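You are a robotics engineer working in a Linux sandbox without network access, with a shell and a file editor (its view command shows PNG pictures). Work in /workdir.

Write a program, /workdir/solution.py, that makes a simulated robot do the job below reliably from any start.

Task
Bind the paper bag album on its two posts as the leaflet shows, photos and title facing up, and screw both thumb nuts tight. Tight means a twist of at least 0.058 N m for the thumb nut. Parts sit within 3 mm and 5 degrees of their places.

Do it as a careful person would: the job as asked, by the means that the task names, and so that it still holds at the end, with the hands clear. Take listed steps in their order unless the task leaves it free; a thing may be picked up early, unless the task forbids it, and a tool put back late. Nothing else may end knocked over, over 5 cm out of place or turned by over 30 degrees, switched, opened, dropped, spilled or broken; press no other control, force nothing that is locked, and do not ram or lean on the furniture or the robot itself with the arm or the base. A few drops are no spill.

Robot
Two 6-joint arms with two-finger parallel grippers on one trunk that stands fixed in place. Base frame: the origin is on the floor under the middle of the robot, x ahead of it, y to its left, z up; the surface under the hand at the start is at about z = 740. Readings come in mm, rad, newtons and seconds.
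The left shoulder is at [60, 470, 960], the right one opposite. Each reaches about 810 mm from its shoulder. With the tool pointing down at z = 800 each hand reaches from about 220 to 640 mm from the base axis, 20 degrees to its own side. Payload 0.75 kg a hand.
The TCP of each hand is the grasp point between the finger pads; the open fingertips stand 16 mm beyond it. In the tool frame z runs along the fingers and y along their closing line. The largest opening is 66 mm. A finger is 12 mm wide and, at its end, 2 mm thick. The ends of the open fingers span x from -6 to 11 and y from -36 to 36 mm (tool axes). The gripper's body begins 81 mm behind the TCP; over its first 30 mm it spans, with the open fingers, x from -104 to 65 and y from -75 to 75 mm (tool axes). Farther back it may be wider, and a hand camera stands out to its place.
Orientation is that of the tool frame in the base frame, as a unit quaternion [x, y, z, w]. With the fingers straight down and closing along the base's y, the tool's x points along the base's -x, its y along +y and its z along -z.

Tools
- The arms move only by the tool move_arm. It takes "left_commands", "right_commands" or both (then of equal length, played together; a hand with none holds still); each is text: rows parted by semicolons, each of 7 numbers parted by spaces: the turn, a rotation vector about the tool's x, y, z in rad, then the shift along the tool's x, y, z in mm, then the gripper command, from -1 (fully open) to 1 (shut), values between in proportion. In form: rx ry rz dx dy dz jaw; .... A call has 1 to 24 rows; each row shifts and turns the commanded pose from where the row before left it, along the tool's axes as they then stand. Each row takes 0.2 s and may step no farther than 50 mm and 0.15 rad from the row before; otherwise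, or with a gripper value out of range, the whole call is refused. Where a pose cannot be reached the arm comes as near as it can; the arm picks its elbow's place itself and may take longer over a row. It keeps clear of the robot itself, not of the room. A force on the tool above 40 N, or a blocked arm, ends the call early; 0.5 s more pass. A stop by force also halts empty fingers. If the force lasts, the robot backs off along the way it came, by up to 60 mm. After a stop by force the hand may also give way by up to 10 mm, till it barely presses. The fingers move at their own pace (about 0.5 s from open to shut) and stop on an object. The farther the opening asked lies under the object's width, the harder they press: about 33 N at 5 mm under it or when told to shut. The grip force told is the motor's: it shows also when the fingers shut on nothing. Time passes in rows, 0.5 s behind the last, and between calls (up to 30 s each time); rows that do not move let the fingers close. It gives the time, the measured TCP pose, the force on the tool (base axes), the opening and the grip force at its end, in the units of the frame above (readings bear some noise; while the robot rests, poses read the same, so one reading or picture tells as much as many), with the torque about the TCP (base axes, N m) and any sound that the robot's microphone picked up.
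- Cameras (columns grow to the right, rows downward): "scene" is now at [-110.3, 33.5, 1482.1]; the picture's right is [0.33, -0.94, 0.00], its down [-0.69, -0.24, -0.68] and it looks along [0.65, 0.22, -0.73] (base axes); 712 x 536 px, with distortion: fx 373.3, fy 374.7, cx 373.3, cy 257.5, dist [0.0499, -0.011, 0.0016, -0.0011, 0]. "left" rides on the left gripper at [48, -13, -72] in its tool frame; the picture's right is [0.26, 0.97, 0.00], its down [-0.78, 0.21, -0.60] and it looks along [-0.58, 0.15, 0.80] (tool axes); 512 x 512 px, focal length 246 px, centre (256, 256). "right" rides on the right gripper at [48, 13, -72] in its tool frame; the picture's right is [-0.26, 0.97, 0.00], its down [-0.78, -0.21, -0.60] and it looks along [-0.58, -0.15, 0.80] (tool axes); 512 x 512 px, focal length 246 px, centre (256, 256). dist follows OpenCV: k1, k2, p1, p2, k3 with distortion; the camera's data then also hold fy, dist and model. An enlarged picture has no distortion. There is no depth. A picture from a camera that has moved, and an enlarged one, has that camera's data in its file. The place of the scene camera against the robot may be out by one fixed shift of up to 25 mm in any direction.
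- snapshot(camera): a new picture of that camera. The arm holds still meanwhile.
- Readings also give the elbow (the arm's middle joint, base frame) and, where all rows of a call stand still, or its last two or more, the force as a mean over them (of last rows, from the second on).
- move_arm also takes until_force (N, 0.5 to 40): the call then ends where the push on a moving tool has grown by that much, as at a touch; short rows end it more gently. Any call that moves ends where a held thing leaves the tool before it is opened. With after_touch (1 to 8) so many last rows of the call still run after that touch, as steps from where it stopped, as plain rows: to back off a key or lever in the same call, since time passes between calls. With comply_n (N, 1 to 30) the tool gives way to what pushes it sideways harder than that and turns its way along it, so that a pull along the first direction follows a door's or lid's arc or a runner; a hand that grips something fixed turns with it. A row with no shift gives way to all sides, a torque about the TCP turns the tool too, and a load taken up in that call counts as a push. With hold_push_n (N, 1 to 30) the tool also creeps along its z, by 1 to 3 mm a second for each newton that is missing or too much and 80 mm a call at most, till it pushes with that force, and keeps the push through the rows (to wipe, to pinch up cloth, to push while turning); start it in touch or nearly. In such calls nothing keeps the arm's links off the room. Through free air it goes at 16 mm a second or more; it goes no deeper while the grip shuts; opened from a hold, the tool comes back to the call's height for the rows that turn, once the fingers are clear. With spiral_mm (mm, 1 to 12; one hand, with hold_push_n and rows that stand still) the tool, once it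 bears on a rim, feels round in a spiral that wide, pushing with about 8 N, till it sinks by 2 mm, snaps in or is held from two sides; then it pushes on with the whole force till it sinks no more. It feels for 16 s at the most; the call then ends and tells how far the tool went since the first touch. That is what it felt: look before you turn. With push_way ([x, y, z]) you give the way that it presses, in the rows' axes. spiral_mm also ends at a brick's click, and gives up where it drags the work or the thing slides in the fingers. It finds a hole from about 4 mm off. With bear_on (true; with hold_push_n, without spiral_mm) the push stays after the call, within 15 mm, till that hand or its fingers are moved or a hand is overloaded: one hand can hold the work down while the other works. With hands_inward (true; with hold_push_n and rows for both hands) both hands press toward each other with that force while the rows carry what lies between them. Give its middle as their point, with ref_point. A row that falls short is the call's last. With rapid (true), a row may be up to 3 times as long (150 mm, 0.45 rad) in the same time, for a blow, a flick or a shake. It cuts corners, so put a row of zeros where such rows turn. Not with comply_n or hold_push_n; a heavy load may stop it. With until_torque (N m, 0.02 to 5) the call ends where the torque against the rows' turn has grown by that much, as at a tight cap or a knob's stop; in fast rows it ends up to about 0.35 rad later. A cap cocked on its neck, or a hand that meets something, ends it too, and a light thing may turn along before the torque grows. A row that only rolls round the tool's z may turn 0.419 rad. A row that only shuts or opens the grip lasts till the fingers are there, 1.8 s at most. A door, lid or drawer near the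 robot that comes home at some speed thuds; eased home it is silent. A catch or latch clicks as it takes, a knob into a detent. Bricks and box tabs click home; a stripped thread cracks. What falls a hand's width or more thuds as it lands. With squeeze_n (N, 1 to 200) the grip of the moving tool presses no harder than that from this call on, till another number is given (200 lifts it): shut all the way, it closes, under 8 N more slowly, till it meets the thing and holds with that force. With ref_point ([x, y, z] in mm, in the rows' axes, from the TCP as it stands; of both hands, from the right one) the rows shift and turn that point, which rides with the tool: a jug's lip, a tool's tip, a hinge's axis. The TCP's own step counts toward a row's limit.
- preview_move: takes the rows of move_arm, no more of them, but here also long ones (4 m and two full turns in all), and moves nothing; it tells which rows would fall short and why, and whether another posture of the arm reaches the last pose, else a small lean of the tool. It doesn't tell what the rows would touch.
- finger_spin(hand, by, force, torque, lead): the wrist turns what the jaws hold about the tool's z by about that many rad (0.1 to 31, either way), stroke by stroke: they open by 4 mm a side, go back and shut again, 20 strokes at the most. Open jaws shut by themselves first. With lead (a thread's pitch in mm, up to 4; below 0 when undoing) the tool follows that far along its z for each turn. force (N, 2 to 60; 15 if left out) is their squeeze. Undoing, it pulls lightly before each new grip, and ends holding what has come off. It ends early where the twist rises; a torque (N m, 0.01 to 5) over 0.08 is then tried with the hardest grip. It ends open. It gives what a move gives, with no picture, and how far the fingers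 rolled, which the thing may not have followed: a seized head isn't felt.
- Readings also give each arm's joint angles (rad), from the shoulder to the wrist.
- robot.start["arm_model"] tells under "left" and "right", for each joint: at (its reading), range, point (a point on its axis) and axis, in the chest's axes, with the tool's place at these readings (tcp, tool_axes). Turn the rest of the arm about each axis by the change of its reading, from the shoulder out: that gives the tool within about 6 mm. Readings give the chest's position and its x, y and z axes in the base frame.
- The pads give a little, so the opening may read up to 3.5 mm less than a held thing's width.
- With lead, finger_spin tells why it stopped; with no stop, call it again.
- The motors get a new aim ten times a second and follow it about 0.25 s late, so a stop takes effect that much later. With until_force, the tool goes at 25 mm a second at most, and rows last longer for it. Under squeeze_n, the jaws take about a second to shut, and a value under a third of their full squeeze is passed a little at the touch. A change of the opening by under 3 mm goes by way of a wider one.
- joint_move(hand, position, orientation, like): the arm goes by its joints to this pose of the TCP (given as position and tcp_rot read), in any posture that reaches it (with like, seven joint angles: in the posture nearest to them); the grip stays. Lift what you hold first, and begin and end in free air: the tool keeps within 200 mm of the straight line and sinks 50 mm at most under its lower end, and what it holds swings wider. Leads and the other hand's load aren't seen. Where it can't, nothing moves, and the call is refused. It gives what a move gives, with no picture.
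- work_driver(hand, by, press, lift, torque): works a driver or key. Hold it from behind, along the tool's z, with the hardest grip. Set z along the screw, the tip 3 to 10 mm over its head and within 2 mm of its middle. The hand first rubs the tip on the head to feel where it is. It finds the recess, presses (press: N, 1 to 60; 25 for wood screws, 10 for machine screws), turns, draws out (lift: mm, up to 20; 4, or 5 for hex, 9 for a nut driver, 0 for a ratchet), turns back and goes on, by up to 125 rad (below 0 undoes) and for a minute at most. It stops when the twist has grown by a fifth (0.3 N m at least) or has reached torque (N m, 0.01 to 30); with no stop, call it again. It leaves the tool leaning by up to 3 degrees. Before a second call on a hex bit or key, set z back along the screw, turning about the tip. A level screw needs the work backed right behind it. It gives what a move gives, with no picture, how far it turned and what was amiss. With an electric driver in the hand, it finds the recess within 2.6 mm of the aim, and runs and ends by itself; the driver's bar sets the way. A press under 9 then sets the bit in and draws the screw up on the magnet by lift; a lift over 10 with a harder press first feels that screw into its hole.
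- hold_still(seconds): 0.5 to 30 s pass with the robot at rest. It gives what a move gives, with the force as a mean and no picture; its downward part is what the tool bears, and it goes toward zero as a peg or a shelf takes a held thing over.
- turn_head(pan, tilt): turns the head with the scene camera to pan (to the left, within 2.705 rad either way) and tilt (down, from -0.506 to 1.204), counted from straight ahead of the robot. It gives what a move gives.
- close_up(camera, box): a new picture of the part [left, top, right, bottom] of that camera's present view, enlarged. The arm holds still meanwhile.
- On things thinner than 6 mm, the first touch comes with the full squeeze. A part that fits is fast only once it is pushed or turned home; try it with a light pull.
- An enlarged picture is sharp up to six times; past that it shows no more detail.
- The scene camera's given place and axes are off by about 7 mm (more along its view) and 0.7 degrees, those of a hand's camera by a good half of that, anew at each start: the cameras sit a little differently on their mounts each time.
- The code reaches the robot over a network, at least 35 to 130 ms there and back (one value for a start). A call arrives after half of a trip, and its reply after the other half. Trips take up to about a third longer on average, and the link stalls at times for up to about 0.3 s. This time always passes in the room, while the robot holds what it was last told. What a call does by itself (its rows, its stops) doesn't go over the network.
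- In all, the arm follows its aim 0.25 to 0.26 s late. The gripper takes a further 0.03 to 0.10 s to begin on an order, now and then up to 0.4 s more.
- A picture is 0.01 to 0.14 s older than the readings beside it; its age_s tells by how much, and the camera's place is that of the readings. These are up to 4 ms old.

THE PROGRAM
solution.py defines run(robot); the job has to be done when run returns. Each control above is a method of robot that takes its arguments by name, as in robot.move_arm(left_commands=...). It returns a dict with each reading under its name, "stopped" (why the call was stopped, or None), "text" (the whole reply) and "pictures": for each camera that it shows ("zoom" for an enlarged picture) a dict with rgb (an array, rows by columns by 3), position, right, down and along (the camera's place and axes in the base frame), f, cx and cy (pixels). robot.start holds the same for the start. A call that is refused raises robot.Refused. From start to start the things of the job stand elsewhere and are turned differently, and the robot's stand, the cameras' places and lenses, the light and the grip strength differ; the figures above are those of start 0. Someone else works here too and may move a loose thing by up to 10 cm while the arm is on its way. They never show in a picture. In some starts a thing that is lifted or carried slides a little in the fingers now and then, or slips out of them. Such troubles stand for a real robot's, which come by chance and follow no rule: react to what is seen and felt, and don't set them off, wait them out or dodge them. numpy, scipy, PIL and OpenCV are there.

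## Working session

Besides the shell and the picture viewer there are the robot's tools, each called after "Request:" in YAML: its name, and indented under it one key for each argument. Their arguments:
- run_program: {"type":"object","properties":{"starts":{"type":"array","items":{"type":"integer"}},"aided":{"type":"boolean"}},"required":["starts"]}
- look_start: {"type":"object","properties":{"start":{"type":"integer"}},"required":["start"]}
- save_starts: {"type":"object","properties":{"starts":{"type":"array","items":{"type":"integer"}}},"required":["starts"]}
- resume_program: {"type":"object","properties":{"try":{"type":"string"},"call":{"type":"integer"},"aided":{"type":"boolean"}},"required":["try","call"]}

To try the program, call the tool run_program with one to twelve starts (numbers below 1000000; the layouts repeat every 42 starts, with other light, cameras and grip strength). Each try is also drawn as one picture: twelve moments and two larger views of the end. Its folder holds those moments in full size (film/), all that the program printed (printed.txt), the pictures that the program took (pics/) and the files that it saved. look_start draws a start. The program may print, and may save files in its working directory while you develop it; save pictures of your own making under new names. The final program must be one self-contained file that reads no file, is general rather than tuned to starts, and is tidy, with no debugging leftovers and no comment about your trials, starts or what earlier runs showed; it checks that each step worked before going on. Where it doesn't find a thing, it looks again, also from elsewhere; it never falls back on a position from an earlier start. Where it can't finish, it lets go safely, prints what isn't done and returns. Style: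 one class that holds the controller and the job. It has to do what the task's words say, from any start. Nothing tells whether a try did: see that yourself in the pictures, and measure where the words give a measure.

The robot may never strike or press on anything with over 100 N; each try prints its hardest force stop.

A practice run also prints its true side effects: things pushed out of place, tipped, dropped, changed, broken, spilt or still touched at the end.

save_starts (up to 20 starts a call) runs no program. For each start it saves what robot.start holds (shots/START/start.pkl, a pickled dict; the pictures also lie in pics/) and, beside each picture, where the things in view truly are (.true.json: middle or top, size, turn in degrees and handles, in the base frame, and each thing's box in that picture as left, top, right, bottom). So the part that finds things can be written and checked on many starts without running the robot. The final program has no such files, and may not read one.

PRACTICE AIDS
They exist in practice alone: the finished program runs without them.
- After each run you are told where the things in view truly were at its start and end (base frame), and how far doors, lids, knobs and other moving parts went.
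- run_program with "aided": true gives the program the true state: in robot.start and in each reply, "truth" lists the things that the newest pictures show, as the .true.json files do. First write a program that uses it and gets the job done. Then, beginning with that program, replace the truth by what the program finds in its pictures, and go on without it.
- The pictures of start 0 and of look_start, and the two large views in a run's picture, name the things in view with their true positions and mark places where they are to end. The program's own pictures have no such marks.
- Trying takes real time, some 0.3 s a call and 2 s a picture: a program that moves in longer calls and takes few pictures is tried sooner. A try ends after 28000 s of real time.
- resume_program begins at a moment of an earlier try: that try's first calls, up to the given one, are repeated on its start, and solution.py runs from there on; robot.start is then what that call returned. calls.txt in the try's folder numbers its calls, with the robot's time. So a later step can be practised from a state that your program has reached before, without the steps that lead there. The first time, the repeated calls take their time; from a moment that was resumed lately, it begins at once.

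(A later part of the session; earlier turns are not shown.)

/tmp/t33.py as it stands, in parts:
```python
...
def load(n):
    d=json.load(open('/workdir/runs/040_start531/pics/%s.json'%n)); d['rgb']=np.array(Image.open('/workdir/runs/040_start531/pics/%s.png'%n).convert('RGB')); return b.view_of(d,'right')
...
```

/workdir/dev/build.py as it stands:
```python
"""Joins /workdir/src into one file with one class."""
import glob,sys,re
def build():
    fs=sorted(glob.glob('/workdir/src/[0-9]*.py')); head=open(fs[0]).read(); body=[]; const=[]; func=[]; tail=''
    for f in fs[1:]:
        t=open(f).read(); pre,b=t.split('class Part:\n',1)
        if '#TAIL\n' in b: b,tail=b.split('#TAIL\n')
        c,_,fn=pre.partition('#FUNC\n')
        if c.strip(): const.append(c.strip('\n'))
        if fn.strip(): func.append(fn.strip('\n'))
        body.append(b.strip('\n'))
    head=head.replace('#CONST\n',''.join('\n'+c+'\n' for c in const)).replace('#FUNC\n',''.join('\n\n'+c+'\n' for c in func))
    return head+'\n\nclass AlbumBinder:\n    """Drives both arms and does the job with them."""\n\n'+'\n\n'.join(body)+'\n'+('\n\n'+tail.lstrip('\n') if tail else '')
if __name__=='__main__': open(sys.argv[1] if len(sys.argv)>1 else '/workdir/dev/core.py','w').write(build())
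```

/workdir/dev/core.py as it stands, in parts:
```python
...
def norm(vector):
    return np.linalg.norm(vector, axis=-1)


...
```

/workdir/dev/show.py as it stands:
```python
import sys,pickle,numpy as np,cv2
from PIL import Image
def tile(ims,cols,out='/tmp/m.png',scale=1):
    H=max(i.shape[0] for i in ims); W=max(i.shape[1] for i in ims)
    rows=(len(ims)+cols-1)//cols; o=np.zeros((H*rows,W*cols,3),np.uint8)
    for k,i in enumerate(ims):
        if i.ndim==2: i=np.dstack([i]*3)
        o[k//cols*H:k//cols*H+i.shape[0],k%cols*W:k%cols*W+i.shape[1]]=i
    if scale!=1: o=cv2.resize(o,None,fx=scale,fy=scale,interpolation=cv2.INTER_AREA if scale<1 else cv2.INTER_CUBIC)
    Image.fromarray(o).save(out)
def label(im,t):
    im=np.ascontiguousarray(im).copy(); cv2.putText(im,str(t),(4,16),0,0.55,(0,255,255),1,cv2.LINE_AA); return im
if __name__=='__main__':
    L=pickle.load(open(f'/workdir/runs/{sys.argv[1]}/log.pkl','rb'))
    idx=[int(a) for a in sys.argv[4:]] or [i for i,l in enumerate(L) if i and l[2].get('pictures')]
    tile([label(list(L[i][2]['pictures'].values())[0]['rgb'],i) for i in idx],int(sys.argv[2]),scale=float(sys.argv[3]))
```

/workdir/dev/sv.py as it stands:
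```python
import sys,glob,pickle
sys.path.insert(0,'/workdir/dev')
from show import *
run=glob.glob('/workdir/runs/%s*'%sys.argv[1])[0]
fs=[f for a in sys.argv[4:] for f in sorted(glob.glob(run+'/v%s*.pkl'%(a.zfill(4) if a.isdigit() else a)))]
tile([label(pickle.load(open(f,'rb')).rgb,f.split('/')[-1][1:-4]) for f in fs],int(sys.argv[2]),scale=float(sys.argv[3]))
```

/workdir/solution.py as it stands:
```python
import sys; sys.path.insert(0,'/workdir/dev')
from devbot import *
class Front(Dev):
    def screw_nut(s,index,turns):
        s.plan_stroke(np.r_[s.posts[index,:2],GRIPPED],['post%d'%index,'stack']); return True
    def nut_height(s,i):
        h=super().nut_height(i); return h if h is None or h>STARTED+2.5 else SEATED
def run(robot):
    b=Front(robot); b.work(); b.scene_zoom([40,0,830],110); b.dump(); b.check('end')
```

```bash
cd /workdir; cp /tmp/sol_040.py solution.py; grep -H "TROUBLE\|NOT THERE\|MISSED\|STOP\|SOUND\|DRAGGED\|STIRRED" runs/042_*/out.txt | cut -c6-200; grep -c "CHECK bind_strip" runs/042_*/out.txt | tr '\n' ' '; grep -B14 -A6 "STOP" runs/042_start595/out.txt | cut -c1-190
```

```text
042_start595/out.txt:312 STOP stopped in row 1 (left hand): the force on the tool passed its limit at 40 N (the readings are from after the stop); the commanded pose is now the measured one t: 48
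042_start600/out.txt:82   NOT THERE
042_start61/out.txt:281 STOP stopped in row 3 (left hand): the held thing left the tool; the commanded pose is now the measured one t: 446.7 | left_position: [615.1, 103.1, 780.1] | left_tcp_rot:
042_start61/out.txt:282   DRAGGED [-0.76  1.13  4.86] 0.0
042_start61/out.txt:284   MISSED
runs/042_start53/out.txt:4 runs/042_start590/out.txt:4 runs/042_start591/out.txt:4 runs/042_start592/out.txt:4 runs/042_start594/out.txt:4 runs/042_start595/out.txt:4 runs/042_start597/out.txt:4 runs/042_start599/out.txt:4 runs/042_start600/out.txt:4 runs/042_start602/out.txt:4 runs/042_start603/out.txt:4 runs/042_start61/out.txt:4 297   held nut [0.73 0.03 0.42] rel [71.11  0.34  3.59  0.98  0.13  3.59]
298   jaws 28 -> 27.6 0.1 dt 1.1
299   stroke left 90 [ 0.28  0.2  -0.94]
301 look left True 0.7 [-0.06  0.09 -0.5 ]
302   nut height 853.3454806322452 [0.52]
302   TRUE [([75.0, 52.0, 853.0], [846.0, 860.0], 0), ([40.0, 0.0, 826.0], [803.0, 850.0], 0)]
302 CHECK fasten1
302 STEP fasten (0, 0) t 472.3 real 450
302   plan nut6 left 3.6 final [-181.46  -31.74  746.5 ] tool [-0.15  0.09 -0.98] skew 0.00
303   jaws 25.0 -> 29.7 0.0 dt 5.9
305 look left True -1.6 [-0.12 -0.41  0.64]
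306   loose fit 0.46 share 1.00 [-181.2   -32.11  746.5 ] moved [ 0.26 -0.37  0.  ] 0.0
307   settle 1.36 in 0
310   settle 4.66 in 2
312 STOP stopped in row 1 (left hand): the force on the tool passed its limit at 40 N (the readings are from after the stop); the commanded pose is now the measured one t: 488.8 | left_posit
313   jaws 0 -> 20.6 0.1 dt 1.6
317 look left True 1.1 [ 0.37  0.23 -0.34]
318   settle 1.19 in 1
319   post moved [ 0.68 -0.29  0.  ]
319   held nut [0.84 0.07 0.17] rel [-14.94  -0.74  10.88 -84.39  -1.24  10.88]
321   settle 0.38 in 2
```

```bash
cd /workdir; python3 - <<'E'
import pickle,numpy as np
np.set_printoptions(precision=1,suppress=True,linewidth=200)
L=pickle.load(open('/workdir/runs/042_start595/log.pkl','rb'))
for l in L:
    if 305<=l[0]<317 and 'left_position' in l[3]:
        r=l[3]; tr=[t for t in r.get('truth',[]) if 'nut' in t.get('name','')] if isinstance(r.get('truth'),list) else ''
        print(l[0],l[1],round(r['t'],1),np.array(r['left_position']),r['left_grip_width'],np.array(r['left_ft_force']),r['stopped'] and 'STOP',[(t['centre'],t['tilt']) for t in tr if t['centre'][0]<400], len(l[2].get('left_commands','').split(';')))
E
python3 dev/sv.py 042_start595 2 0.8 305 306
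```

```text
307 move_arm 483.9 [289.4 104.8 774.2] 24.5 [-0.2  1.5  2.5] None [([284.0, 98.0, 747.0], 0)] 3
308 move_arm 485.1 [289.2 104.  766.8] 25.2 [-10.3  13.6  14.2] None [([284.0, 98.0, 747.0], 0)] 3
309 move_arm 486.0 [289.3 103.7 766.8] 25.2 [-10.8  15.5  15.3] None [([284.0, 98.0, 747.0], 0)] 1
310 move_arm 486.8 [289.4 103.5 766.7] 25.5 [-11.4  16.8  16.4] None [([284.0, 98.0, 747.0], 0)] 1
311 move_arm 488.0 [289.  104.  765.9] 24.5 [-3.1  4.5 16. ] None [([284.0, 98.0, 747.0], 0)] 3
312 move_arm 488.8 [288.2 103.9 764.2] 20.6 [ 1.3 -3.3  0.7] STOP [([284.0, 98.0, 747.0], 0)] 1
313 joint_move 489.6 [288.2 103.9 764.2] 20.6 [-0.5  0.5 -0.4] None [([284.0, 98.0, 747.0], 0)] 1
314 move_arm 491.2 [289.7 102.4 794. ] 16.4 [ 4.9 -7.8 -4.4] None [([286.0, 96.0, 777.0], 2)] 4
315 move_arm 496.9 [440.4 182.3 946.7] 16.4 [ 2.8 -2.6  2.4] None [] 24
316 move_arm 498.1 [450.6 189.7 880.2] 16.4 [ 1.9 -1.8  2.5] None [] 3
```

```bash
cd /workdir; cat > /tmp/t38.py <<'E'
import pickle,glob,numpy as np
from scipy.spatial.transform import Rotation
np.set_printoptions(precision=1,suppress=True,linewidth=200)
tot=0
for f in sorted(glob.glob('runs/0[34]*/log.pkl')):
    if f[5:8]<'033': continue
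    try: L=pickle.load(open(f,'rb'))
    except Exception: continue
    L=[l for l in L if 'right_position' in l[3] and isinstance(l[3].get('truth'),list)]
    i=0
    while i<len(L):
        l=L[i]; r=l[3]
        if l[2].get('squeeze_n')==200 and 'right_commands' in l[2] and 1<r['right_grip_width']<9 and r['right_position'][2]>855:
            seq=[]
            while i<len(L) and L[i][3]['right_grip_width']<9 and len(seq)<9:
                r=L[i][3]; p=np.array(r['right_position']); R=Rotation.from_quat(r['right_tcp_rot']).as_matrix()
                c=[np.array(t['centre'])-p for t in r['truth'] if ('page' in t['name'] or 'floral' in t['name'])]
                c=[x@R for x in c]; c=[x for x in c if abs(x[1])<12 and np.linalg.norm(x)<100]
                if L[i][1]=='move_arm': seq.append((L[i][0],r['t'],p[2],c[0][[0,2]] if c else None))
                i+=1
            tot+=1; last=None
            for k,(n,t,z,c) in enumerate(seq):
                if c is None: continue
                if last is not None and np.linalg.norm(c-last[1])>4.5 and last[0]==k-1: print(f[5:18],n,'phase',k,'z %.0f'%z,'t %.0f'%t,last[1],c, 'rot %.0f'%np.degrees(np.arctan2(*c)-np.arctan2(*last[1])),'dr %.0f'%(np.linalg.norm(c)-np.linalg.norm(last[1])))
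                last=(k,c)
        i+=1
print(tot)
E
python3 /tmp/t38.py > /tmp/o38.txt; wc -l /tmp/o38.txt; tail -1 /tmp/o38.txt; awk '{print $4}' /tmp/o38.txt | sort | uniq -c; head -70 /tmp/o38.txt
```

```text
560 /tmp/o38.txt
418
      1 
      9 1
     10 2
    250 3
    273 4
     11 5
      1 6
      3 7
      2 8
033_start42/l 53 phase 3 z 1204 t 77 [ 9.1 59.8] [13.3 65.5] rot 3 dr 6
033_start42/l 54 phase 4 z 913 t 81 [13.3 65.5] [20.3 61.1] rot 7 dr -2
033_start42/l 61 phase 7 z 1097 t 93 [18.8 61.5] [10.4 66.3] rot -8 dr 3
033_start42/l 62 phase 8 z 1105 t 95 [10.4 66.3] [ 5.6 62.9] rot -4 dr -4
033_start47/l 56 phase 3 z 1193 t 89 [-32.   65.9] [-36.3  54.9] rot -8 dr -7
033_start47/l 57 phase 4 z 882 t 94 [-36.3  54.9] [-45.9  59.9] rot -4 dr 10
033_start47/l 106 phase 3 z 962 t 166 [-31.7  63.8] [-30.7  55.1] rot -3 dr -8
033_start47/l 107 phase 4 z 883 t 172 [-30.7  55.1] [-42.2  57.3] rot -7 dr 8
033_start47/l 155 phase 3 z 1085 t 243 [-33.6  65.6] [-31.6  57.2] rot -2 dr -8
033_start47/l 156 phase 4 z 880 t 248 [-31.6  57.2] [-44.  58.] rot -8 dr 7
033_start47/l 203 phase 3 z 928 t 309 [-32.2  63.8] [-29.9  56.1] rot -1 dr -8
033_start47/l 204 phase 4 z 880 t 314 [-29.9  56.1] [-42.2  56.4] rot -9 dr 7
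033_start47/l 271 phase 3 z 1032 t 419 [-33.5  70.4] [-28.3  61.8] rot 1 dr -10
033_start47/l 272 phase 4 z 944 t 424 [-28.3  61.8] [-43.3  58.6] rot -12 dr 5
033_start51/l 111 phase 3 z 1010 t 172 [-31.1  65.8] [-33.8  48.4] rot -10 dr -14
033_start51/l 112 phase 4 z 906 t 177 [-33.8  48.4] [-47.1  50.9] rot -8 dr 10
033_start51/l 175 phase 3 z 962 t 264 [-31.3  68. ] [-29.8  51.1] rot -6 dr -16
033_start51/l 224 phase 3 z 975 t 336 [-30.7  66.5] [-31.2  49.2] rot -8 dr -15
033_start51/l 225 phase 4 z 885 t 341 [-31.2  49.2] [-47.8  52.6] rot -10 dr 13
033_start51/l 273 phase 3 z 1092 t 412 [-32.3  73.3] [-32.3  53.3] rot -8 dr -18
033_start51/l 274 phase 4 z 899 t 418 [-32.3  53.3] [-48.9  54.3] rot -11 dr 11
033_start58/l 175 phase 3 z 1090 t 282 [-13.2  50.6] [-8.3 68.1] rot 8 dr 16
033_start58/l 176 phase 4 z 886 t 286 [-8.3 68.1] [-1.8 60.2] rot 5 dr -8
033_start58/l 224 phase 3 z 980 t 358 [-13.1  53.7] [-11.6  64.7] rot 4 dr 10
033_start58/l 225 phase 4 z 884 t 363 [-11.6  64.7] [-0.1 61.6] rot 10 dr -4
033_start58/l 271 phase 3 z 1044 t 430 [-11.7  51.9] [-8.3 64.8] rot 5 dr 12
033_start58/l 272 phase 4 z 889 t 435 [-8.3 64.8] [ 0.6 60.6] rot 8 dr -5
033_start58/l 321 phase 3 z 1072 t 504 [-13.9  52.3] [-10.9  65.4] rot 5 dr 12
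033_start58/l 322 phase 4 z 888 t 509 [-10.9  65.4] [-1.  61.1] rot 9 dr -5
033_start58/l 366 phase 3 z 961 t 566 [-15.8  54.9] [-13.3  69.1] rot 5 dr 13
033_start58/l 367 phase 4 z 892 t 571 [-13.3  69.1] [-3.5 65.9] rot 8 dr -4
033_start59/l 76 phase 3 z 973 t 118 [-18.8  64.2] [-14.3  61.2] rot 3 dr -4
033_start59/l 77 phase 4 z 882 t 124 [-14.3  61.2] [-21.1  59.8] rot -6 dr 1
033_start59/l 132 phase 3 z 989 t 201 [-19.   65.3] [-14.7  61. ] rot 3 dr -5
033_start59/l 133 phase 4 z 889 t 206 [-14.7  61. ] [-21.5  60.2] rot -6 dr 1
033_start59/l 187 phase 7 z 1082 t 301 [-16.1  61.8] [-19.5  57.7] rot -4 dr -3
033_start59/l 242 phase 3 z 931 t 372 [-18.6  64.3] [-12.8  61.1] rot 4 dr -5
033_start59/l 243 phase 4 z 887 t 377 [-12.8  61.1] [-19.9  58.6] rot -7 dr -1
033_start59/l 293 phase 3 z 865 t 444 [-19.9  67.8] [-14.9  66.6] rot 4 dr -2
033_start59/l 294 phase 4 z 893 t 450 [-14.9  66.6] [-21.9  62.6] rot -7 dr -2
033_start62/l 56 phase 4 z 1027 t 85 [-14.8  65.9] [ 3.6 57.1] rot 16 dr -10
033_start64/l 52 phase 3 z 1079 t 80 [-26.9  65.5] [-22.   58.8] rot 2 dr -8
033_start64/l 53 phase 4 z 883 t 85 [-22.   58.8] [-27.   62.9] rot -3 dr 6
033_start64/l 104 phase 4 z 908 t 165 [-25.4  59.3] [-33.7  61.4] rot -6 dr 6
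033_start64/l 180 phase 3 z 976 t 274 [-19.5  63.6] [-19.3  53.1] rot -3 dr -10
033_start64/l 181 phase 4 z 910 t 280 [-19.3  53.1] [-27.4  57.2] rot -6 dr 7
033_start64/l 256 phase 3 z 1022 t 395 [-24.9  64.1] [-26.8  56.7] rot -4 dr -6
033_start64/l 257 phase 4 z 880 t 400 [-26.8  56.7] [-35.9  58. ] rot -6 dr 5
033_start64/l 328 phase 3 z 882 t 503 [-20.9  69.5] [-18.9  59.6] rot -1 dr -10
033_start64/l 329 phase 4 z 884 t 508 [-18.9  59.6] [-31.6  61.7] rot -10 dr 7
033_start66/l 58 phase 3 z 968 t 96 [-10.8  52.8] [-17.3  65. ] rot -3 dr 13
033_start66/l 59 phase 4 z 895 t 101 [-17.3  65. ] [ 5.2 66.9] rot 19 dr -0
033_start66/l 106 phase 3 z 922 t 170 [-14.7  54. ] [-16.1  65.7] rot 1 dr 12
033_start66/l 107 phase 4 z 880 t 174 [-16.1  65.7] [ 1.7 69.2] rot 15 dr 2
033_start66/l 202 phase 3 z 1075 t 307 [-19.4  61.4] [-20.4  77.7] rot 3 dr 16
033_start66/l 203 phase 4 z 876 t 311 [-20.4  77.7] [-7.  74.3] rot 9 dr -6
033_start66/l 254 phase 3 z 936 t 386 [-11.2  56.8] [-14.7  68.9] rot -1 dr 13
033_start66/l 255 phase 4 z 884 t 391 [-14.7  68.9] [ 4.2 70.8] rot 15 dr 0
033_start69/l 167 phase 3 z 969 t 252 [-22.9  62.8] [-27.3  61.5] rot -4 dr 0
033_start75/l 55 phase 3 z 968 t 87 [-27.4  62.1] [-30.   57.1] rot -4 dr -3
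033_start75/l 56 phase 4 z 930 t 93 [-30.   57.1] [-26.8  63.6] rot 5 dr 5
033_start75/l 104 phase 3 z 1128 t 163 [-23.   62.2] [-28.   58.6] rot -5 dr -1
033_start75/l 150 phase 3 z 1031 t 232 [-24.8  60.9] [-31.9  54. ] rot -8 dr -3
033_start75/l 205 phase 3 z 926 t 317 [-24.4  64. ] [-33.5  57.9] rot -9 dr -2
033_start82/l 56 phase 3 z 1130 t 93 [-36.5  61.3] [-29.4  58.3] rot 4 dr -6
033_start82/l 57 phase 4 z 910 t 98 [-29.4  58.3] [-43.4  55.9] rot -11 dr 5
033_start82/l 110 phase 3 z 992 t 180 [-33.7  60.1] [-40.6  51.3] rot -9 dr -3
033_start82/l 111 phase 4 z 878 t 184 [-40.6  51.3] [-44.5  56.4] rot 0 dr 6
033_start82/l 166 phase 3 z 1116 t 265 [-35.3  62.5] [-38.6  50.4] rot -8 dr -8
033_start82/l 167 phase 4 z 885 t 270 [-38.6  50.4] [-44.1  58.2] rot 0 dr 10
```

```bash
cd /workdir; awk '$4==1||$4==2||$4>4' /tmp/o38.txt | cut -c1-110
```

```text
033_start42/l 61 phase 7 z 1097 t 93 [18.8 61.5] [10.4 66.3] rot -8 dr 3
033_start42/l 62 phase 8 z 1105 t 95 [10.4 66.3] [ 5.6 62.9] rot -4 dr -4
033_start59/l 187 phase 7 z 1082 t 301 [-16.1  61.8] [-19.5  57.7] rot -4 dr -3
034_start48/l 109 phase 5 z 882 t 163 [-26.2  62.2] [-30.6  61. ] rot -4 dr 1
034_start61/l 149 phase 2 z 1003 t 213 [-17.8  58.1] [-79.3  27.1] rot -54 dr 23
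034_start89/l 97 phase 2 z 1013 t 150 [-28.8  63.6] [-35.3  62.2] rot -5 dr 2
035_start128/ 116 phase 1 z 896 t 188 [-18.2  60.7] [-26.1  66. ] rot -5 dr 8
035_start130/ 217 phase 5 z 887 t 340 [-10.4  63.5] [-6.5 60.7] rot 3 dr -3
035_start133/ 106 phase 2 z 1012 t 147 [-29.3  61.8] [-23.7  62.5] rot 5 dr -2
035_start138/ 60 phase 5 z 1107 t 118 [-25.9  64.8] [-22.3  61.1] rot 2 dr -5
035_start138/ 64 phase 7 z 1146 t 131 [-23.1  61.7] [-29.   59.2] rot -6 dr 0
035_start138/ 118 phase 1 z 899 t 198 [-18.7  63.7] [-25.4  67.9] rot -4 dr 6
035_start141/ 244 phase 1 z 902 t 377 [-24.8  61.5] [-48.2  54.9] rot -19 dr 7
035_start160/ 62 phase 6 z 1105 t 116 [-20.   48.4] [-28.7  53.9] rot -6 dr 9
035_start160/ 66 phase 8 z 1092 t 128 [-29.6  53.5] [-20.2  55. ] rot 9 dr -3
035_start160/ 117 phase 2 z 1002 t 201 [-30.6  50. ] [-24.6  50.6] rot 5 dr -2
035_start160/ 220 phase 2 z 1002 t 372 [-28.1  50.6] [-23.1  51.2] rot 5 dr -2
037_start194/ 113 phase 5 z 898 t 185 [-18.8  58.5] [-13.5  59.5] rot 5 dr -0
037_start196/ 119 phase 2 z 1006 t 187 [-24.6  56.9] [-19.1  57.6] rot 5 dr -1
037_start197/ 155 phase 5 z 888 t 237 [-21.   58.3] [-29.1  56.8] rot -7 dr 2
037_start199/ 111 phase 1 z 898 t 153 [-22.8  60.4] [-41.8  60.6] rot -14 dr 9
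037_start206/ 159 phase 1 z 890 t 229 [-11.8  56.1] [-19.1  57. ] rot -7 dr 3
037_start207/ 56 phase 2 z 1013 t 82 [-26.9  65.3] [-31.9  64. ] rot -4 dr 1
037_start209/ 56 phase 1 z 907 t 80 [-32.6  63. ] [-38.4  64.6] rot -3 dr 4
037_start209/ 157 phase 1 z 907 t 224 [-37.4  63.5] [-54.7  59.2] rot -12 dr 7
038_start226/ 230 phase 5 z 888 t 396 [-4.5 66. ] [ 3.5 62.6] rot 7 dr -3
038_start232/ 261 phase 1 z 903 t 385 [-24.7  64.2] [-39.   63.4] rot -11 dr 6
038_start234/ 324 phase 5 z 884 t 505 [-0.6 77. ] [ 6.1 72.8] rot 5 dr -4
038_start321/ 376 phase 1 z 904 t 543 [-22.2  68. ] [-41.1  69.4] rot -13 dr 9
039_start402/ 380 phase 5 z 878 t 587 [-2.9 68. ] [ 2.7 65.5] rot 5 dr -2
039_start444/ 374 phase 5 z 886 t 610 [-4.4 74.6] [ 3.  71.3] rot 6 dr -3
039_start482/ 220 phase 5 z 888 t 335 [-0.1 63.5] [-0.3 57.2] rot -0 dr -6
039_start486/ 379 phase 5 z 883 t 583 [-2.5 74.7] [ 3.1 71.1] rot 4 dr -4
042_start590/ 224 phase 2 z 1006 t 339 [-18.8  61.2] [-25.   60.2] rot -6 dr 1
042_start595/ 52 phase 2 z 1010 t 74 [-28.1  64. ] [-23.1  64.5] rot 4 dr -1
042_start595/ 205 phase 2 z 1012 t 316 [-29.1  62.8] [-24.4  63.5] rot 4 dr -1
```

View /workdir/runs/040_start528/film.png

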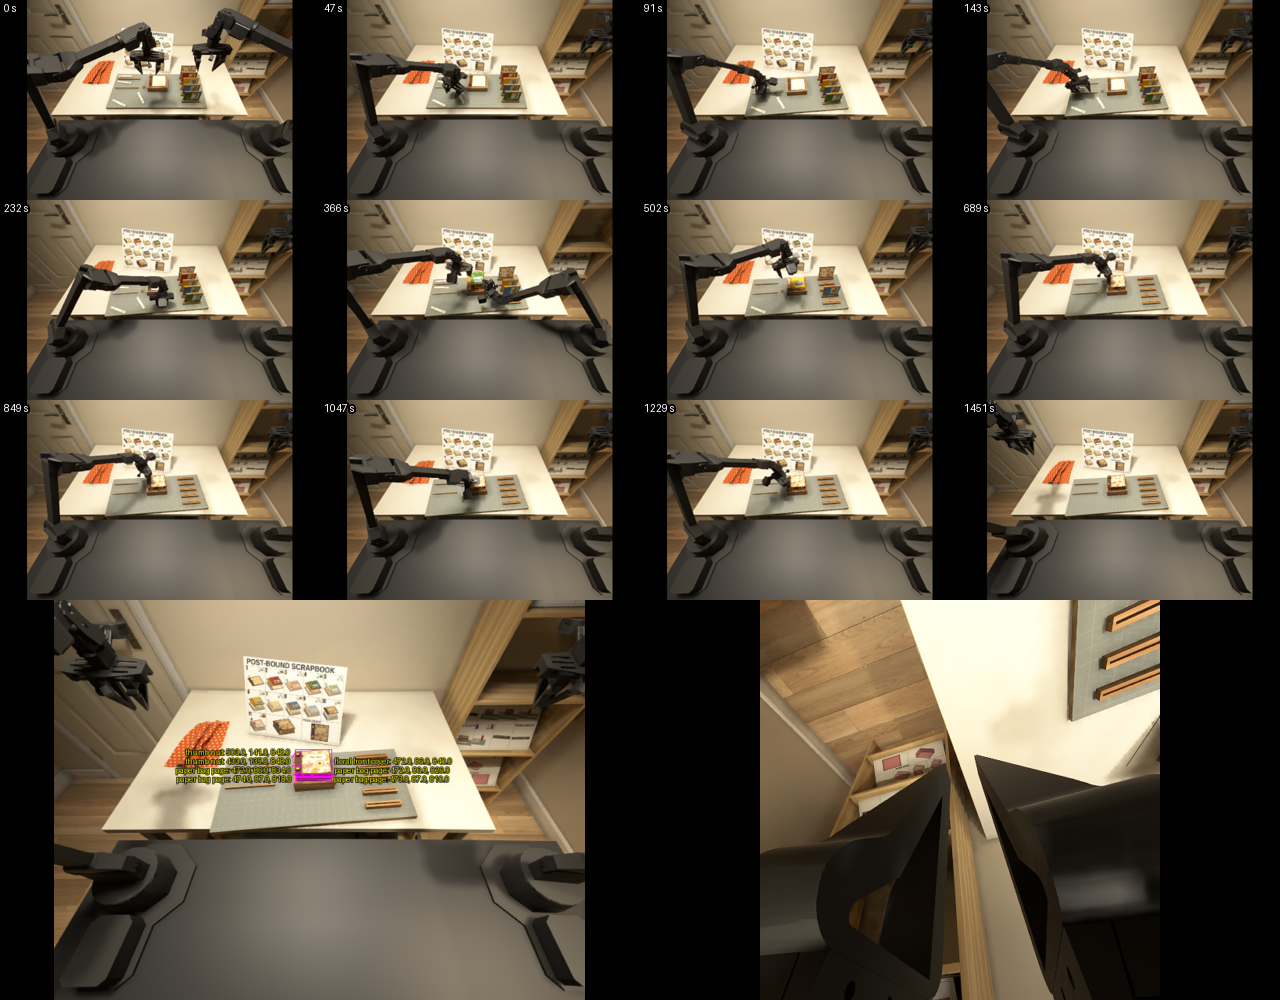

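```bash
cd /workdir; cat src/20_see.py
```

```text
class Part:
    # ------------------------------------------------- finding a camera's place

    @staticmethod
    def view_of(picture, arm=None):
        left, _, right = np.linalg.svd(np.array([picture['right'], picture['down'], picture['along']], float).T)
        return SimpleNamespace(p=np.array(picture['position'], float), R=left @ right, f=picture['f'],
                               c=np.array([picture['cx'], picture['cy']]) - 0.5, rgb=picture['rgb'], arm=arm,
                               edges=None)

    def camera_pose(self, arm, q=None, state=None):
        state = arm.state if state is None else state
        _, _, tcp, axes = self.links(arm, self.joints(arm) if q is None else q, state)
        return tcp + apply(axes, arm.camera.p + state[..., SEAT]), axes @ turn(state[..., SEAT_TURN]) @ arm.camera.R

    def eye(self, arm):
        """The hand's camera as it stands."""
        p, R = self.camera_pose(arm)
        return changed(arm.camera, p=p, R=R)

    def look(self, arm):
        """A picture of the hand's camera, with the arm's model corrected by the grid in it."""
        view = self.view_of(self.call('snapshot', camera=arm.name)['pictures'][arm.name], arm.name)
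        view.p, view.R = self.camera_pose(arm)
        view.fixed = self.fix_arm(arm, view)
        view.p, view.R = self.camera_pose(arm)
        view.mat_tint = arm.camera.mat_tint
        return view

    def zoom(self, arm, points, margin):
        """An enlarged picture of these points, with so many mm round them."""
        whole = self.eye(arm)
        p, R = whole.p, whole.R
        pixels = project(whole, points).reshape(-1, 2)
        half = np.ptp(pixels, axis=0).max() / 2 + margin * whole.f / ((np.asarray(points) - p) @ R[:, 2]).min()
        half = np.clip(half, 43, 255)
        middle = np.clip((pixels.min(0) + pixels.max(0)) / 2, half, 512 - half)
        box = np.round(np.r_[middle - half, middle + half]).astype(int).tolist()
        view = self.view_of(self.call('close_up', camera=arm.name, box=box)['pictures']['zoom'], arm.name)
        return changed(view, p=p, R=R, mat_tint=arm.camera.mat_tint)

    def fit_arm(self, arm):
        """Fits the arm's model to its looks at the grid and at its own fingertips; the last look counts most."""
        q, p, R, noises = [np.array([vars(look)[key] for look in arm.looks]) for key in ('q', 'p', 'R', 'noise')]
        for _ in range(7):
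            states = np.repeat((arm.state + NUDGES)[:, None], len(q), 1)
            states[:, :-1, NEARBY] -= arm.state[NEARBY]
            places, frames = self.camera_pose(arm, q, states)
            misses = np.concatenate([p - places, turn_of(R @ frames.swapaxes(-1, -2))], -1)
            slope, noise = (misses[0] - misses[1:]).transpose(1, 2, 0) / 1e-3, noises.copy()
            noise[:-1] += slope[:-1, :, NEARBY] @ slope[:-1, :, NEARBY].swapaxes(-1, -2)
            slope[:-1, :, NEARBY] = 0
            whiten = np.linalg.inv(np.linalg.cholesky(noise))
            miss, slope = apply(whiten, misses[0]), whiten @ slope
            trust = np.r_[(1 + norm(miss[:-1]) ** 2 / 20) ** -0.5, 1]
            miss = np.r_[(arm.usual - arm.state) / SPREAD, (miss * trust[:, None]).ravel()]
            slope = np.vstack([np.eye(26), *slope * trust[:, None, None]])
            if arm.tips is not None:
                misses = np.array([arm.tips - self.fingertips(arm, state) for state in arm.state + NUDGES]) / 1.2
                miss, slope = np.r_[miss, misses[0].ravel()], np.vstack([slope, (misses[0] - misses[1:]).reshape(26, -1).T / 1e-3])
            arm.doubt = np.linalg.inv(slope.T @ slope)
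            arm.state = arm.state + SPREAD * (arm.doubt @ slope.T @ miss)
        arm.misfit = miss @ miss - 20 * np.log(trust ** 2).sum() - 20 * (1 - trust ** 2).sum()

    def fix_arm(self, arm, view):
        """Corrects the arm's model by where the grid shows its camera to be."""
        q, doubt = self.joints(arm), arm.doubt.copy()
        doubt[NEARBY, NEARBY] += np.eye(6)
        places, frames = self.camera_pose(arm, q, arm.state + NUDGES)
        slope = np.hstack([places[1:] - places[0], turn_of(frames[1:] @ frames[0].T)]).T / 1e-3
        spread = np.sqrt(np.diag(slope @ doubt @ slope.T))
        found = self.locate(view, min(3 * spread[3:].max() + 0.005, 0.14), min(3 * spread[2] + 1, 25))
        if found is None or spread[:2].max() > 3.5 and not self.count_squares(found) and spread[:2].max() > 5:
            return False
        noise = np.linalg.inv(found.weight + 1e-6 * np.eye(6)) * 2 + np.diag([0.15 ** 2] * 3 + [0.0006 ** 2] * 3)
        before, looks = vars(arm).copy(), arm.looks.copy()
        if len(looks) > 15:
            del looks[np.argmin([norm(look.q - q) for look in looks])]
        for _ in range(1 + (found.score > 30 and found.share > 0.75)):
            arm.looks = looks + [SimpleNamespace(q=q, p=found.p, R=found.R, noise=noise)]
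            self.fit_arm(arm)
            if arm.misfit < before['misfit'] + 60:
                if found.score > arm.best_score:
                    arm.camera.mat_tint, arm.best_score = found.mat_tint, found.score
                return True
            # A clear look that fits none of the others shows that the board has been shifted.
            vars(arm).update(before)
            swing = about(Z, turn_of(found.R @ view.R.T)[2])
            looks = [changed(look, p=np.r_[found.p[:2], view.p[2]] + swing @ (look.p - view.p), R=swing @ look.R) for look in looks]
        return False

    def slide_camera(self, view, shifts):
        """Of these level shifts of a camera, the one by which the board and what is fixed on it fit its
        picture best, and whether it does so clearly."""
        edges = [rectangle(*np.outer(BOARD, [-1, 1]), MAT, 12), rectangle(*NEST, 803, 6), rectangle(*ALBUM, 807, 6)]
        edges += [rectangle((x - 4, x + 4), RAIL_ENDS, 768, 12) for x in RAILS]
        for x in SLOTS:
            edges.append(rectangle((x - 11, x + 11), (RACK - 63, RACK + 63), 777, 8))
            edges += [stroke([side, RACK + 55, 880], end, 8) for side in (x - 3, x + 3)
                      for end in ([side, RACK - 55, 880], [side, RACK + 55, 785])]
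        edges = np.vstack(edges)
        fits = np.concatenate([self.support(view, edges[:, 0] - some[:, None], edges[:, 1]).mean(1)
                               for some in np.array_split(shifts, len(shifts) // 500 + 1)])
        best = fits.argmax()
        second = fits[norm(shifts - shifts[best]) > 20].max()
        return shifts[best], fits[best] - second > 0.2 * (fits[best] - np.median(fits))

    def count_squares(self, view):
        """Shifts a located camera by whole squares of the grid to its true place; tells whether that is clear."""
        shift, clear = self.slide_camera(shrunk(view, 2), lattice(range(-3, 4), range(-3, 4), [0]) * PITCH)
        view.p = view.p + shift * clear
        return clear

    @staticmethod
    def mat_layers(view):
        """The picture's log brightness, and where it shows the bare mat."""
        soft = cv2.GaussianBlur(view.rgb.astype(np.float32), (0, 0), 2.0)
        logs = np.log(soft + 8)
        tint = logs[..., [0, 2]] - logs[..., 1:2]
        spots = lattice(np.arange(-160, 161, 5), np.arange(-170, 341, 5), [MAT])
        spots = spots[in_view(view, spots) & (abs(spots[:, :2] - [40, 0]) > [75, 80]).any(1)]
        u, v = np.round(project(view, spots)).astype(int).T
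        likely = (soft[v, u, 1] > 45) & (tint[v, u, 0] < 0.3) & (tint[v, u, 1] > -0.55)
        if likely.sum() < 12:
            return None
        tints = tint[v[likely], u[likely]]
        tints = tints[::max(1, len(tints) // 400)]
        alike = (abs(tints[:, None] - tints) < [0.02, 0.035]).all(-1)
        view.mat_tint = tints[alike[alike.sum(1).argmax()]].mean(0)
        grey = np.log(view.rgb.astype(np.float32).mean(-1) + 12)
        smooth, square = cv2.GaussianBlur(grey, (0, 0), 1.2), np.ones((7, 7), np.uint8)
        mat = (abs(tint - view.mat_tint) < [0.065, 0.1]).all(-1) & (soft[..., 1] > 30)
        mat &= cv2.dilate(smooth, square) - cv2.erode(smooth, square) < 0.25
        mat[:2] = mat[-2:] = mat[:, :2] = mat[:, -2:] = False
        return grey, cv2.erode(mat.astype(np.uint8), square[:3, :3])

    @staticmethod
    def grid_marks(view, layers, slack, band):
        """Pixels on the grid's lines, with the axis that each line fixes and its clearness."""
        step = 0.5
        spots = lattice(*[np.arange(-half - slack, half + slack + 1, 5) for half in BOARD], [MAT])
        spots = spots[in_view(view, spots) & (norm(spots - view.p) < 3.5 * (view.p[2] - MAT))]
        if len(spots) < 20:
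            return None
        corner, size = spots.min(0), np.ptp(spots, axis=0)[:2] / step + 1
        grain = np.median((spots - view.p) @ view.R[:, 2]) / view.f
        grey = layers[0] if grain > 0.4 else cv2.GaussianBlur(layers[0], (0, 0), 0.2 / grain)
        grey = flatten(view, grey, corner, step * X, step * Y, size)
        mat = flatten(view, layers[1], corner, step * X, step * Y, size, cv2.INTER_NEAREST)
        mat = cv2.erode(mat, np.ones((5, 5), np.uint8)).astype(np.float32)
        taps = np.arange(-7, 8) / 1.8
        ridge = (1 - taps ** 2) * np.exp(-taps ** 2 / 2)
        ridge -= ridge.mean()
        ridge /= abs(ridge).sum() / 2
        marks, rows = [], int(band / step)
        for axis, (image, mask) in enumerate([(grey, mat), (grey.T, mat.T)]):
            bands = len(image) // rows
            if bands < 1:
                return None
            lines = cv2.filter2D(image, -1, ridge[None].astype(np.float32)) * mask
            lines, mask = [layer[:bands * rows].reshape(bands, rows, -1) for layer in (lines, mask)]
            cover = np.maximum(mask.sum(1), 1)
            profile, middle = lines.sum(1) / cover, (mask * np.arange(rows)[:, None]).sum(1) / cover
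            good = cv2.erode((cover > 0.6 * rows).astype(np.uint8), np.ones((1, 3), np.uint8)) > 0
            if good.sum() < 50:
                return None
            noise = 1.48 * np.median(abs(profile[good])) + 5e-4
            peak = good & (profile >= cv2.dilate(profile, np.ones((1, 21), np.uint8))) & (profile > 1.8 * noise)
            peak[:, [0, -1]] = False
            i, j = np.nonzero(peak)
            left, top, right = profile[i, j - 1], profile[i, j], profile[i, j + 1]
            points = np.zeros((len(i), 3))
            points[:, axis] = j + 0.5 * (left - right) / np.minimum(left + right - 2 * top, -1e-9)
            points[:, 1 - axis] = i * rows + middle[i, j]
            marks.append(np.c_[project(view, corner + points * step), np.full(len(i), axis),
                               np.minimum(top / noise / 6, 1)])
        marks = np.vstack(marks)
        return (marks[:, :2], marks[:, 2].astype(int), marks[:, 3]) if len(marks) >= 15 else None

    @staticmethod
    def fit_grid(view, marks, scales, prior, spread):
        """Moves the camera till the marks lie on the grid's lines."""
        pixels, axis, clear = marks
        each, view = np.arange(len(axis)), changed(view)
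        hold = np.diag(np.repeat(spread, 3) ** -2.0)
        for scale in scales:
            points = at_height(view, pixels, MAT)
            way = points - view.p
            line = np.round((points[each, axis] - GRID[axis]) / PITCH)
            miss = points[each, axis] - GRID[axis] - line * PITCH - STRAY[axis, np.clip(line + 20, 0, 40).astype(int)]
            shift = np.eye(3)[axis]
            shift[:, 2] = -way[each, axis] / way[:, 2]
            slope = np.hstack([shift, np.cross(way, shift)])
            noise = np.hypot(0.12, 0.2 * norm(shift) * (way @ view.R[:, 2]) / view.f / clear)
            weighted = slope.T / (1 + (miss / np.maximum(scale, 2.5 * noise)) ** 2) ** 2 / noise ** 2
            view.weight = weighted @ slope
            drift = np.r_[view.p - prior.p, turn_of(view.R @ prior.R.T)]
            step = -np.linalg.solve(view.weight + hold, weighted @ miss + hold @ drift)
            view.p, view.R = view.p + step[:3], turn(step[3:]) @ view.R
        view.score = clear @ np.exp(-(miss / 0.7) ** 2)
        view.share = view.score / clear.sum()
        return view

    def locate(self, view, angle, height):
        """The camera's pose as the grid shows it, but for whole squares; None if the grid isn't seen."""
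        layers = self.mat_layers(view)
        marks = layers and self.grid_marks(view, layers, 30 if angle > 0.03 else 5, 12)
        if marks is None:
            return None
        pixels, axis, clear = marks
        some = np.sort(np.argsort(-clear, kind='stable')[:len(clear) * 3 // 4])[::max(1, len(clear) // 260)]
        turns = lattice(*[np.linspace(-angle, angle, 2 * int(angle / 0.023) + 3)] * 3)
        turns = turn(turns[norm(turns) <= 1.3 * angle])
        ways = np.einsum('rij,nj->rni', turns, rays(view, pixels[some]))
        spans = -ways[:, np.arange(len(some)), axis[some]] / np.minimum(ways[..., 2], -1e-3)
        above = view.p[2] - MAT
        heights = above + np.linspace(-height, height, 2 * int(height / above / 0.015) + 3)
        phase = (2 * np.pi / PITCH * heights).astype(np.float32)[:, None, None] * spans.astype(np.float32)
        votes = (np.eye(2)[axis[some]] * clear[some, None]).astype(np.float32)
        waves = np.cos(phase) @ votes + 1j * (np.sin(phase) @ votes)
        fits = []
        for rank in np.argsort(-abs(waves).sum(-1).ravel())[:4]:
            i, j = np.unravel_index(rank, waves.shape[:2])
            shift = (GRID - np.angle(waves[i, j]) * PITCH / 2 / np.pi - view.p[:2] + PITCH / 2) % PITCH - PITCH / 2
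            guess = changed(view, p=np.r_[view.p[:2] + shift, MAT + heights[i]], R=turns[j] @ view.R)
            fits.append(self.fit_grid(guess, marks, (3, 2, 2, 1.5, 1, 0.7), guess, (10, 0.1)))
        best = max(fits, key=lambda fit: fit.score)
        best.p[:2] -= np.round((best.p - view.p)[:2] / PITCH) * PITCH
        marks = self.grid_marks(best, layers, -2, 16)
        if marks is None:
            return None
        best = self.fit_grid(best, marks, (1, 0.7, 0.5, 0.4, 0.4), best, (10, 0.1))
        best.mat = layers[1]
        return best if best.score > 10 and best.share > 0.55 else None
```

```bash
cd /workdir; python3 dev/build.py solution.py; cp solution.py /tmp/sol_043.py; rm -rf /tmp/src_043; cp -r src /tmp/src_043; diff /tmp/sol_040.py solution.py; python3 -m pyflakes solution.py 2>&1 | head
```

```text
289c289
<                            stand=block((-900, 192 - self.origin[0]), (-1200, 1200), 847), nest=block(*NEST, 803),
---
>                            stand=block((-900, 178 - self.origin[0]), (-1200, 1200), 835), nest=block(*NEST, 803),
793c793
<         hand = tcp[:, None] + hand @ axes.transpose(0, 2, 1)
---
>         hand, bracket = tcp[:, None] + hand @ axes.transpose(0, 2, 1), hand[:, 0] < -60
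798a799,800
>         if 'stand' in self.things:
>             free.append(distances(hand[:, bracket], self.things['stand']) - 21)
1635c1637
<         """Brings the open hand over a loose thing and looks whether it still lies there."""
---
>         """Brings the open hand over a loose thing and looks whether it still lies there; after two misses it feels instead."""
1646c1648,1651
<         plan.taken = seen
---
>         if fit > 0.28:
>             plan.taken = seen
>         if fit > 0.58 or len(self.misses) > 2:
>             return True
1649,1650c1654
<         shines = (norm(at_height(view, self.brass(view), seen.middle[2]) - seen.middle) < 10).any()
<         return fit > (0.28 if shines else 0.58)
---
>         return fit > 0.28 and (norm(at_height(view, self.brass(view), seen.middle[2]) - seen.middle) < 10).any()
python3.13: No module named pyflakes
```

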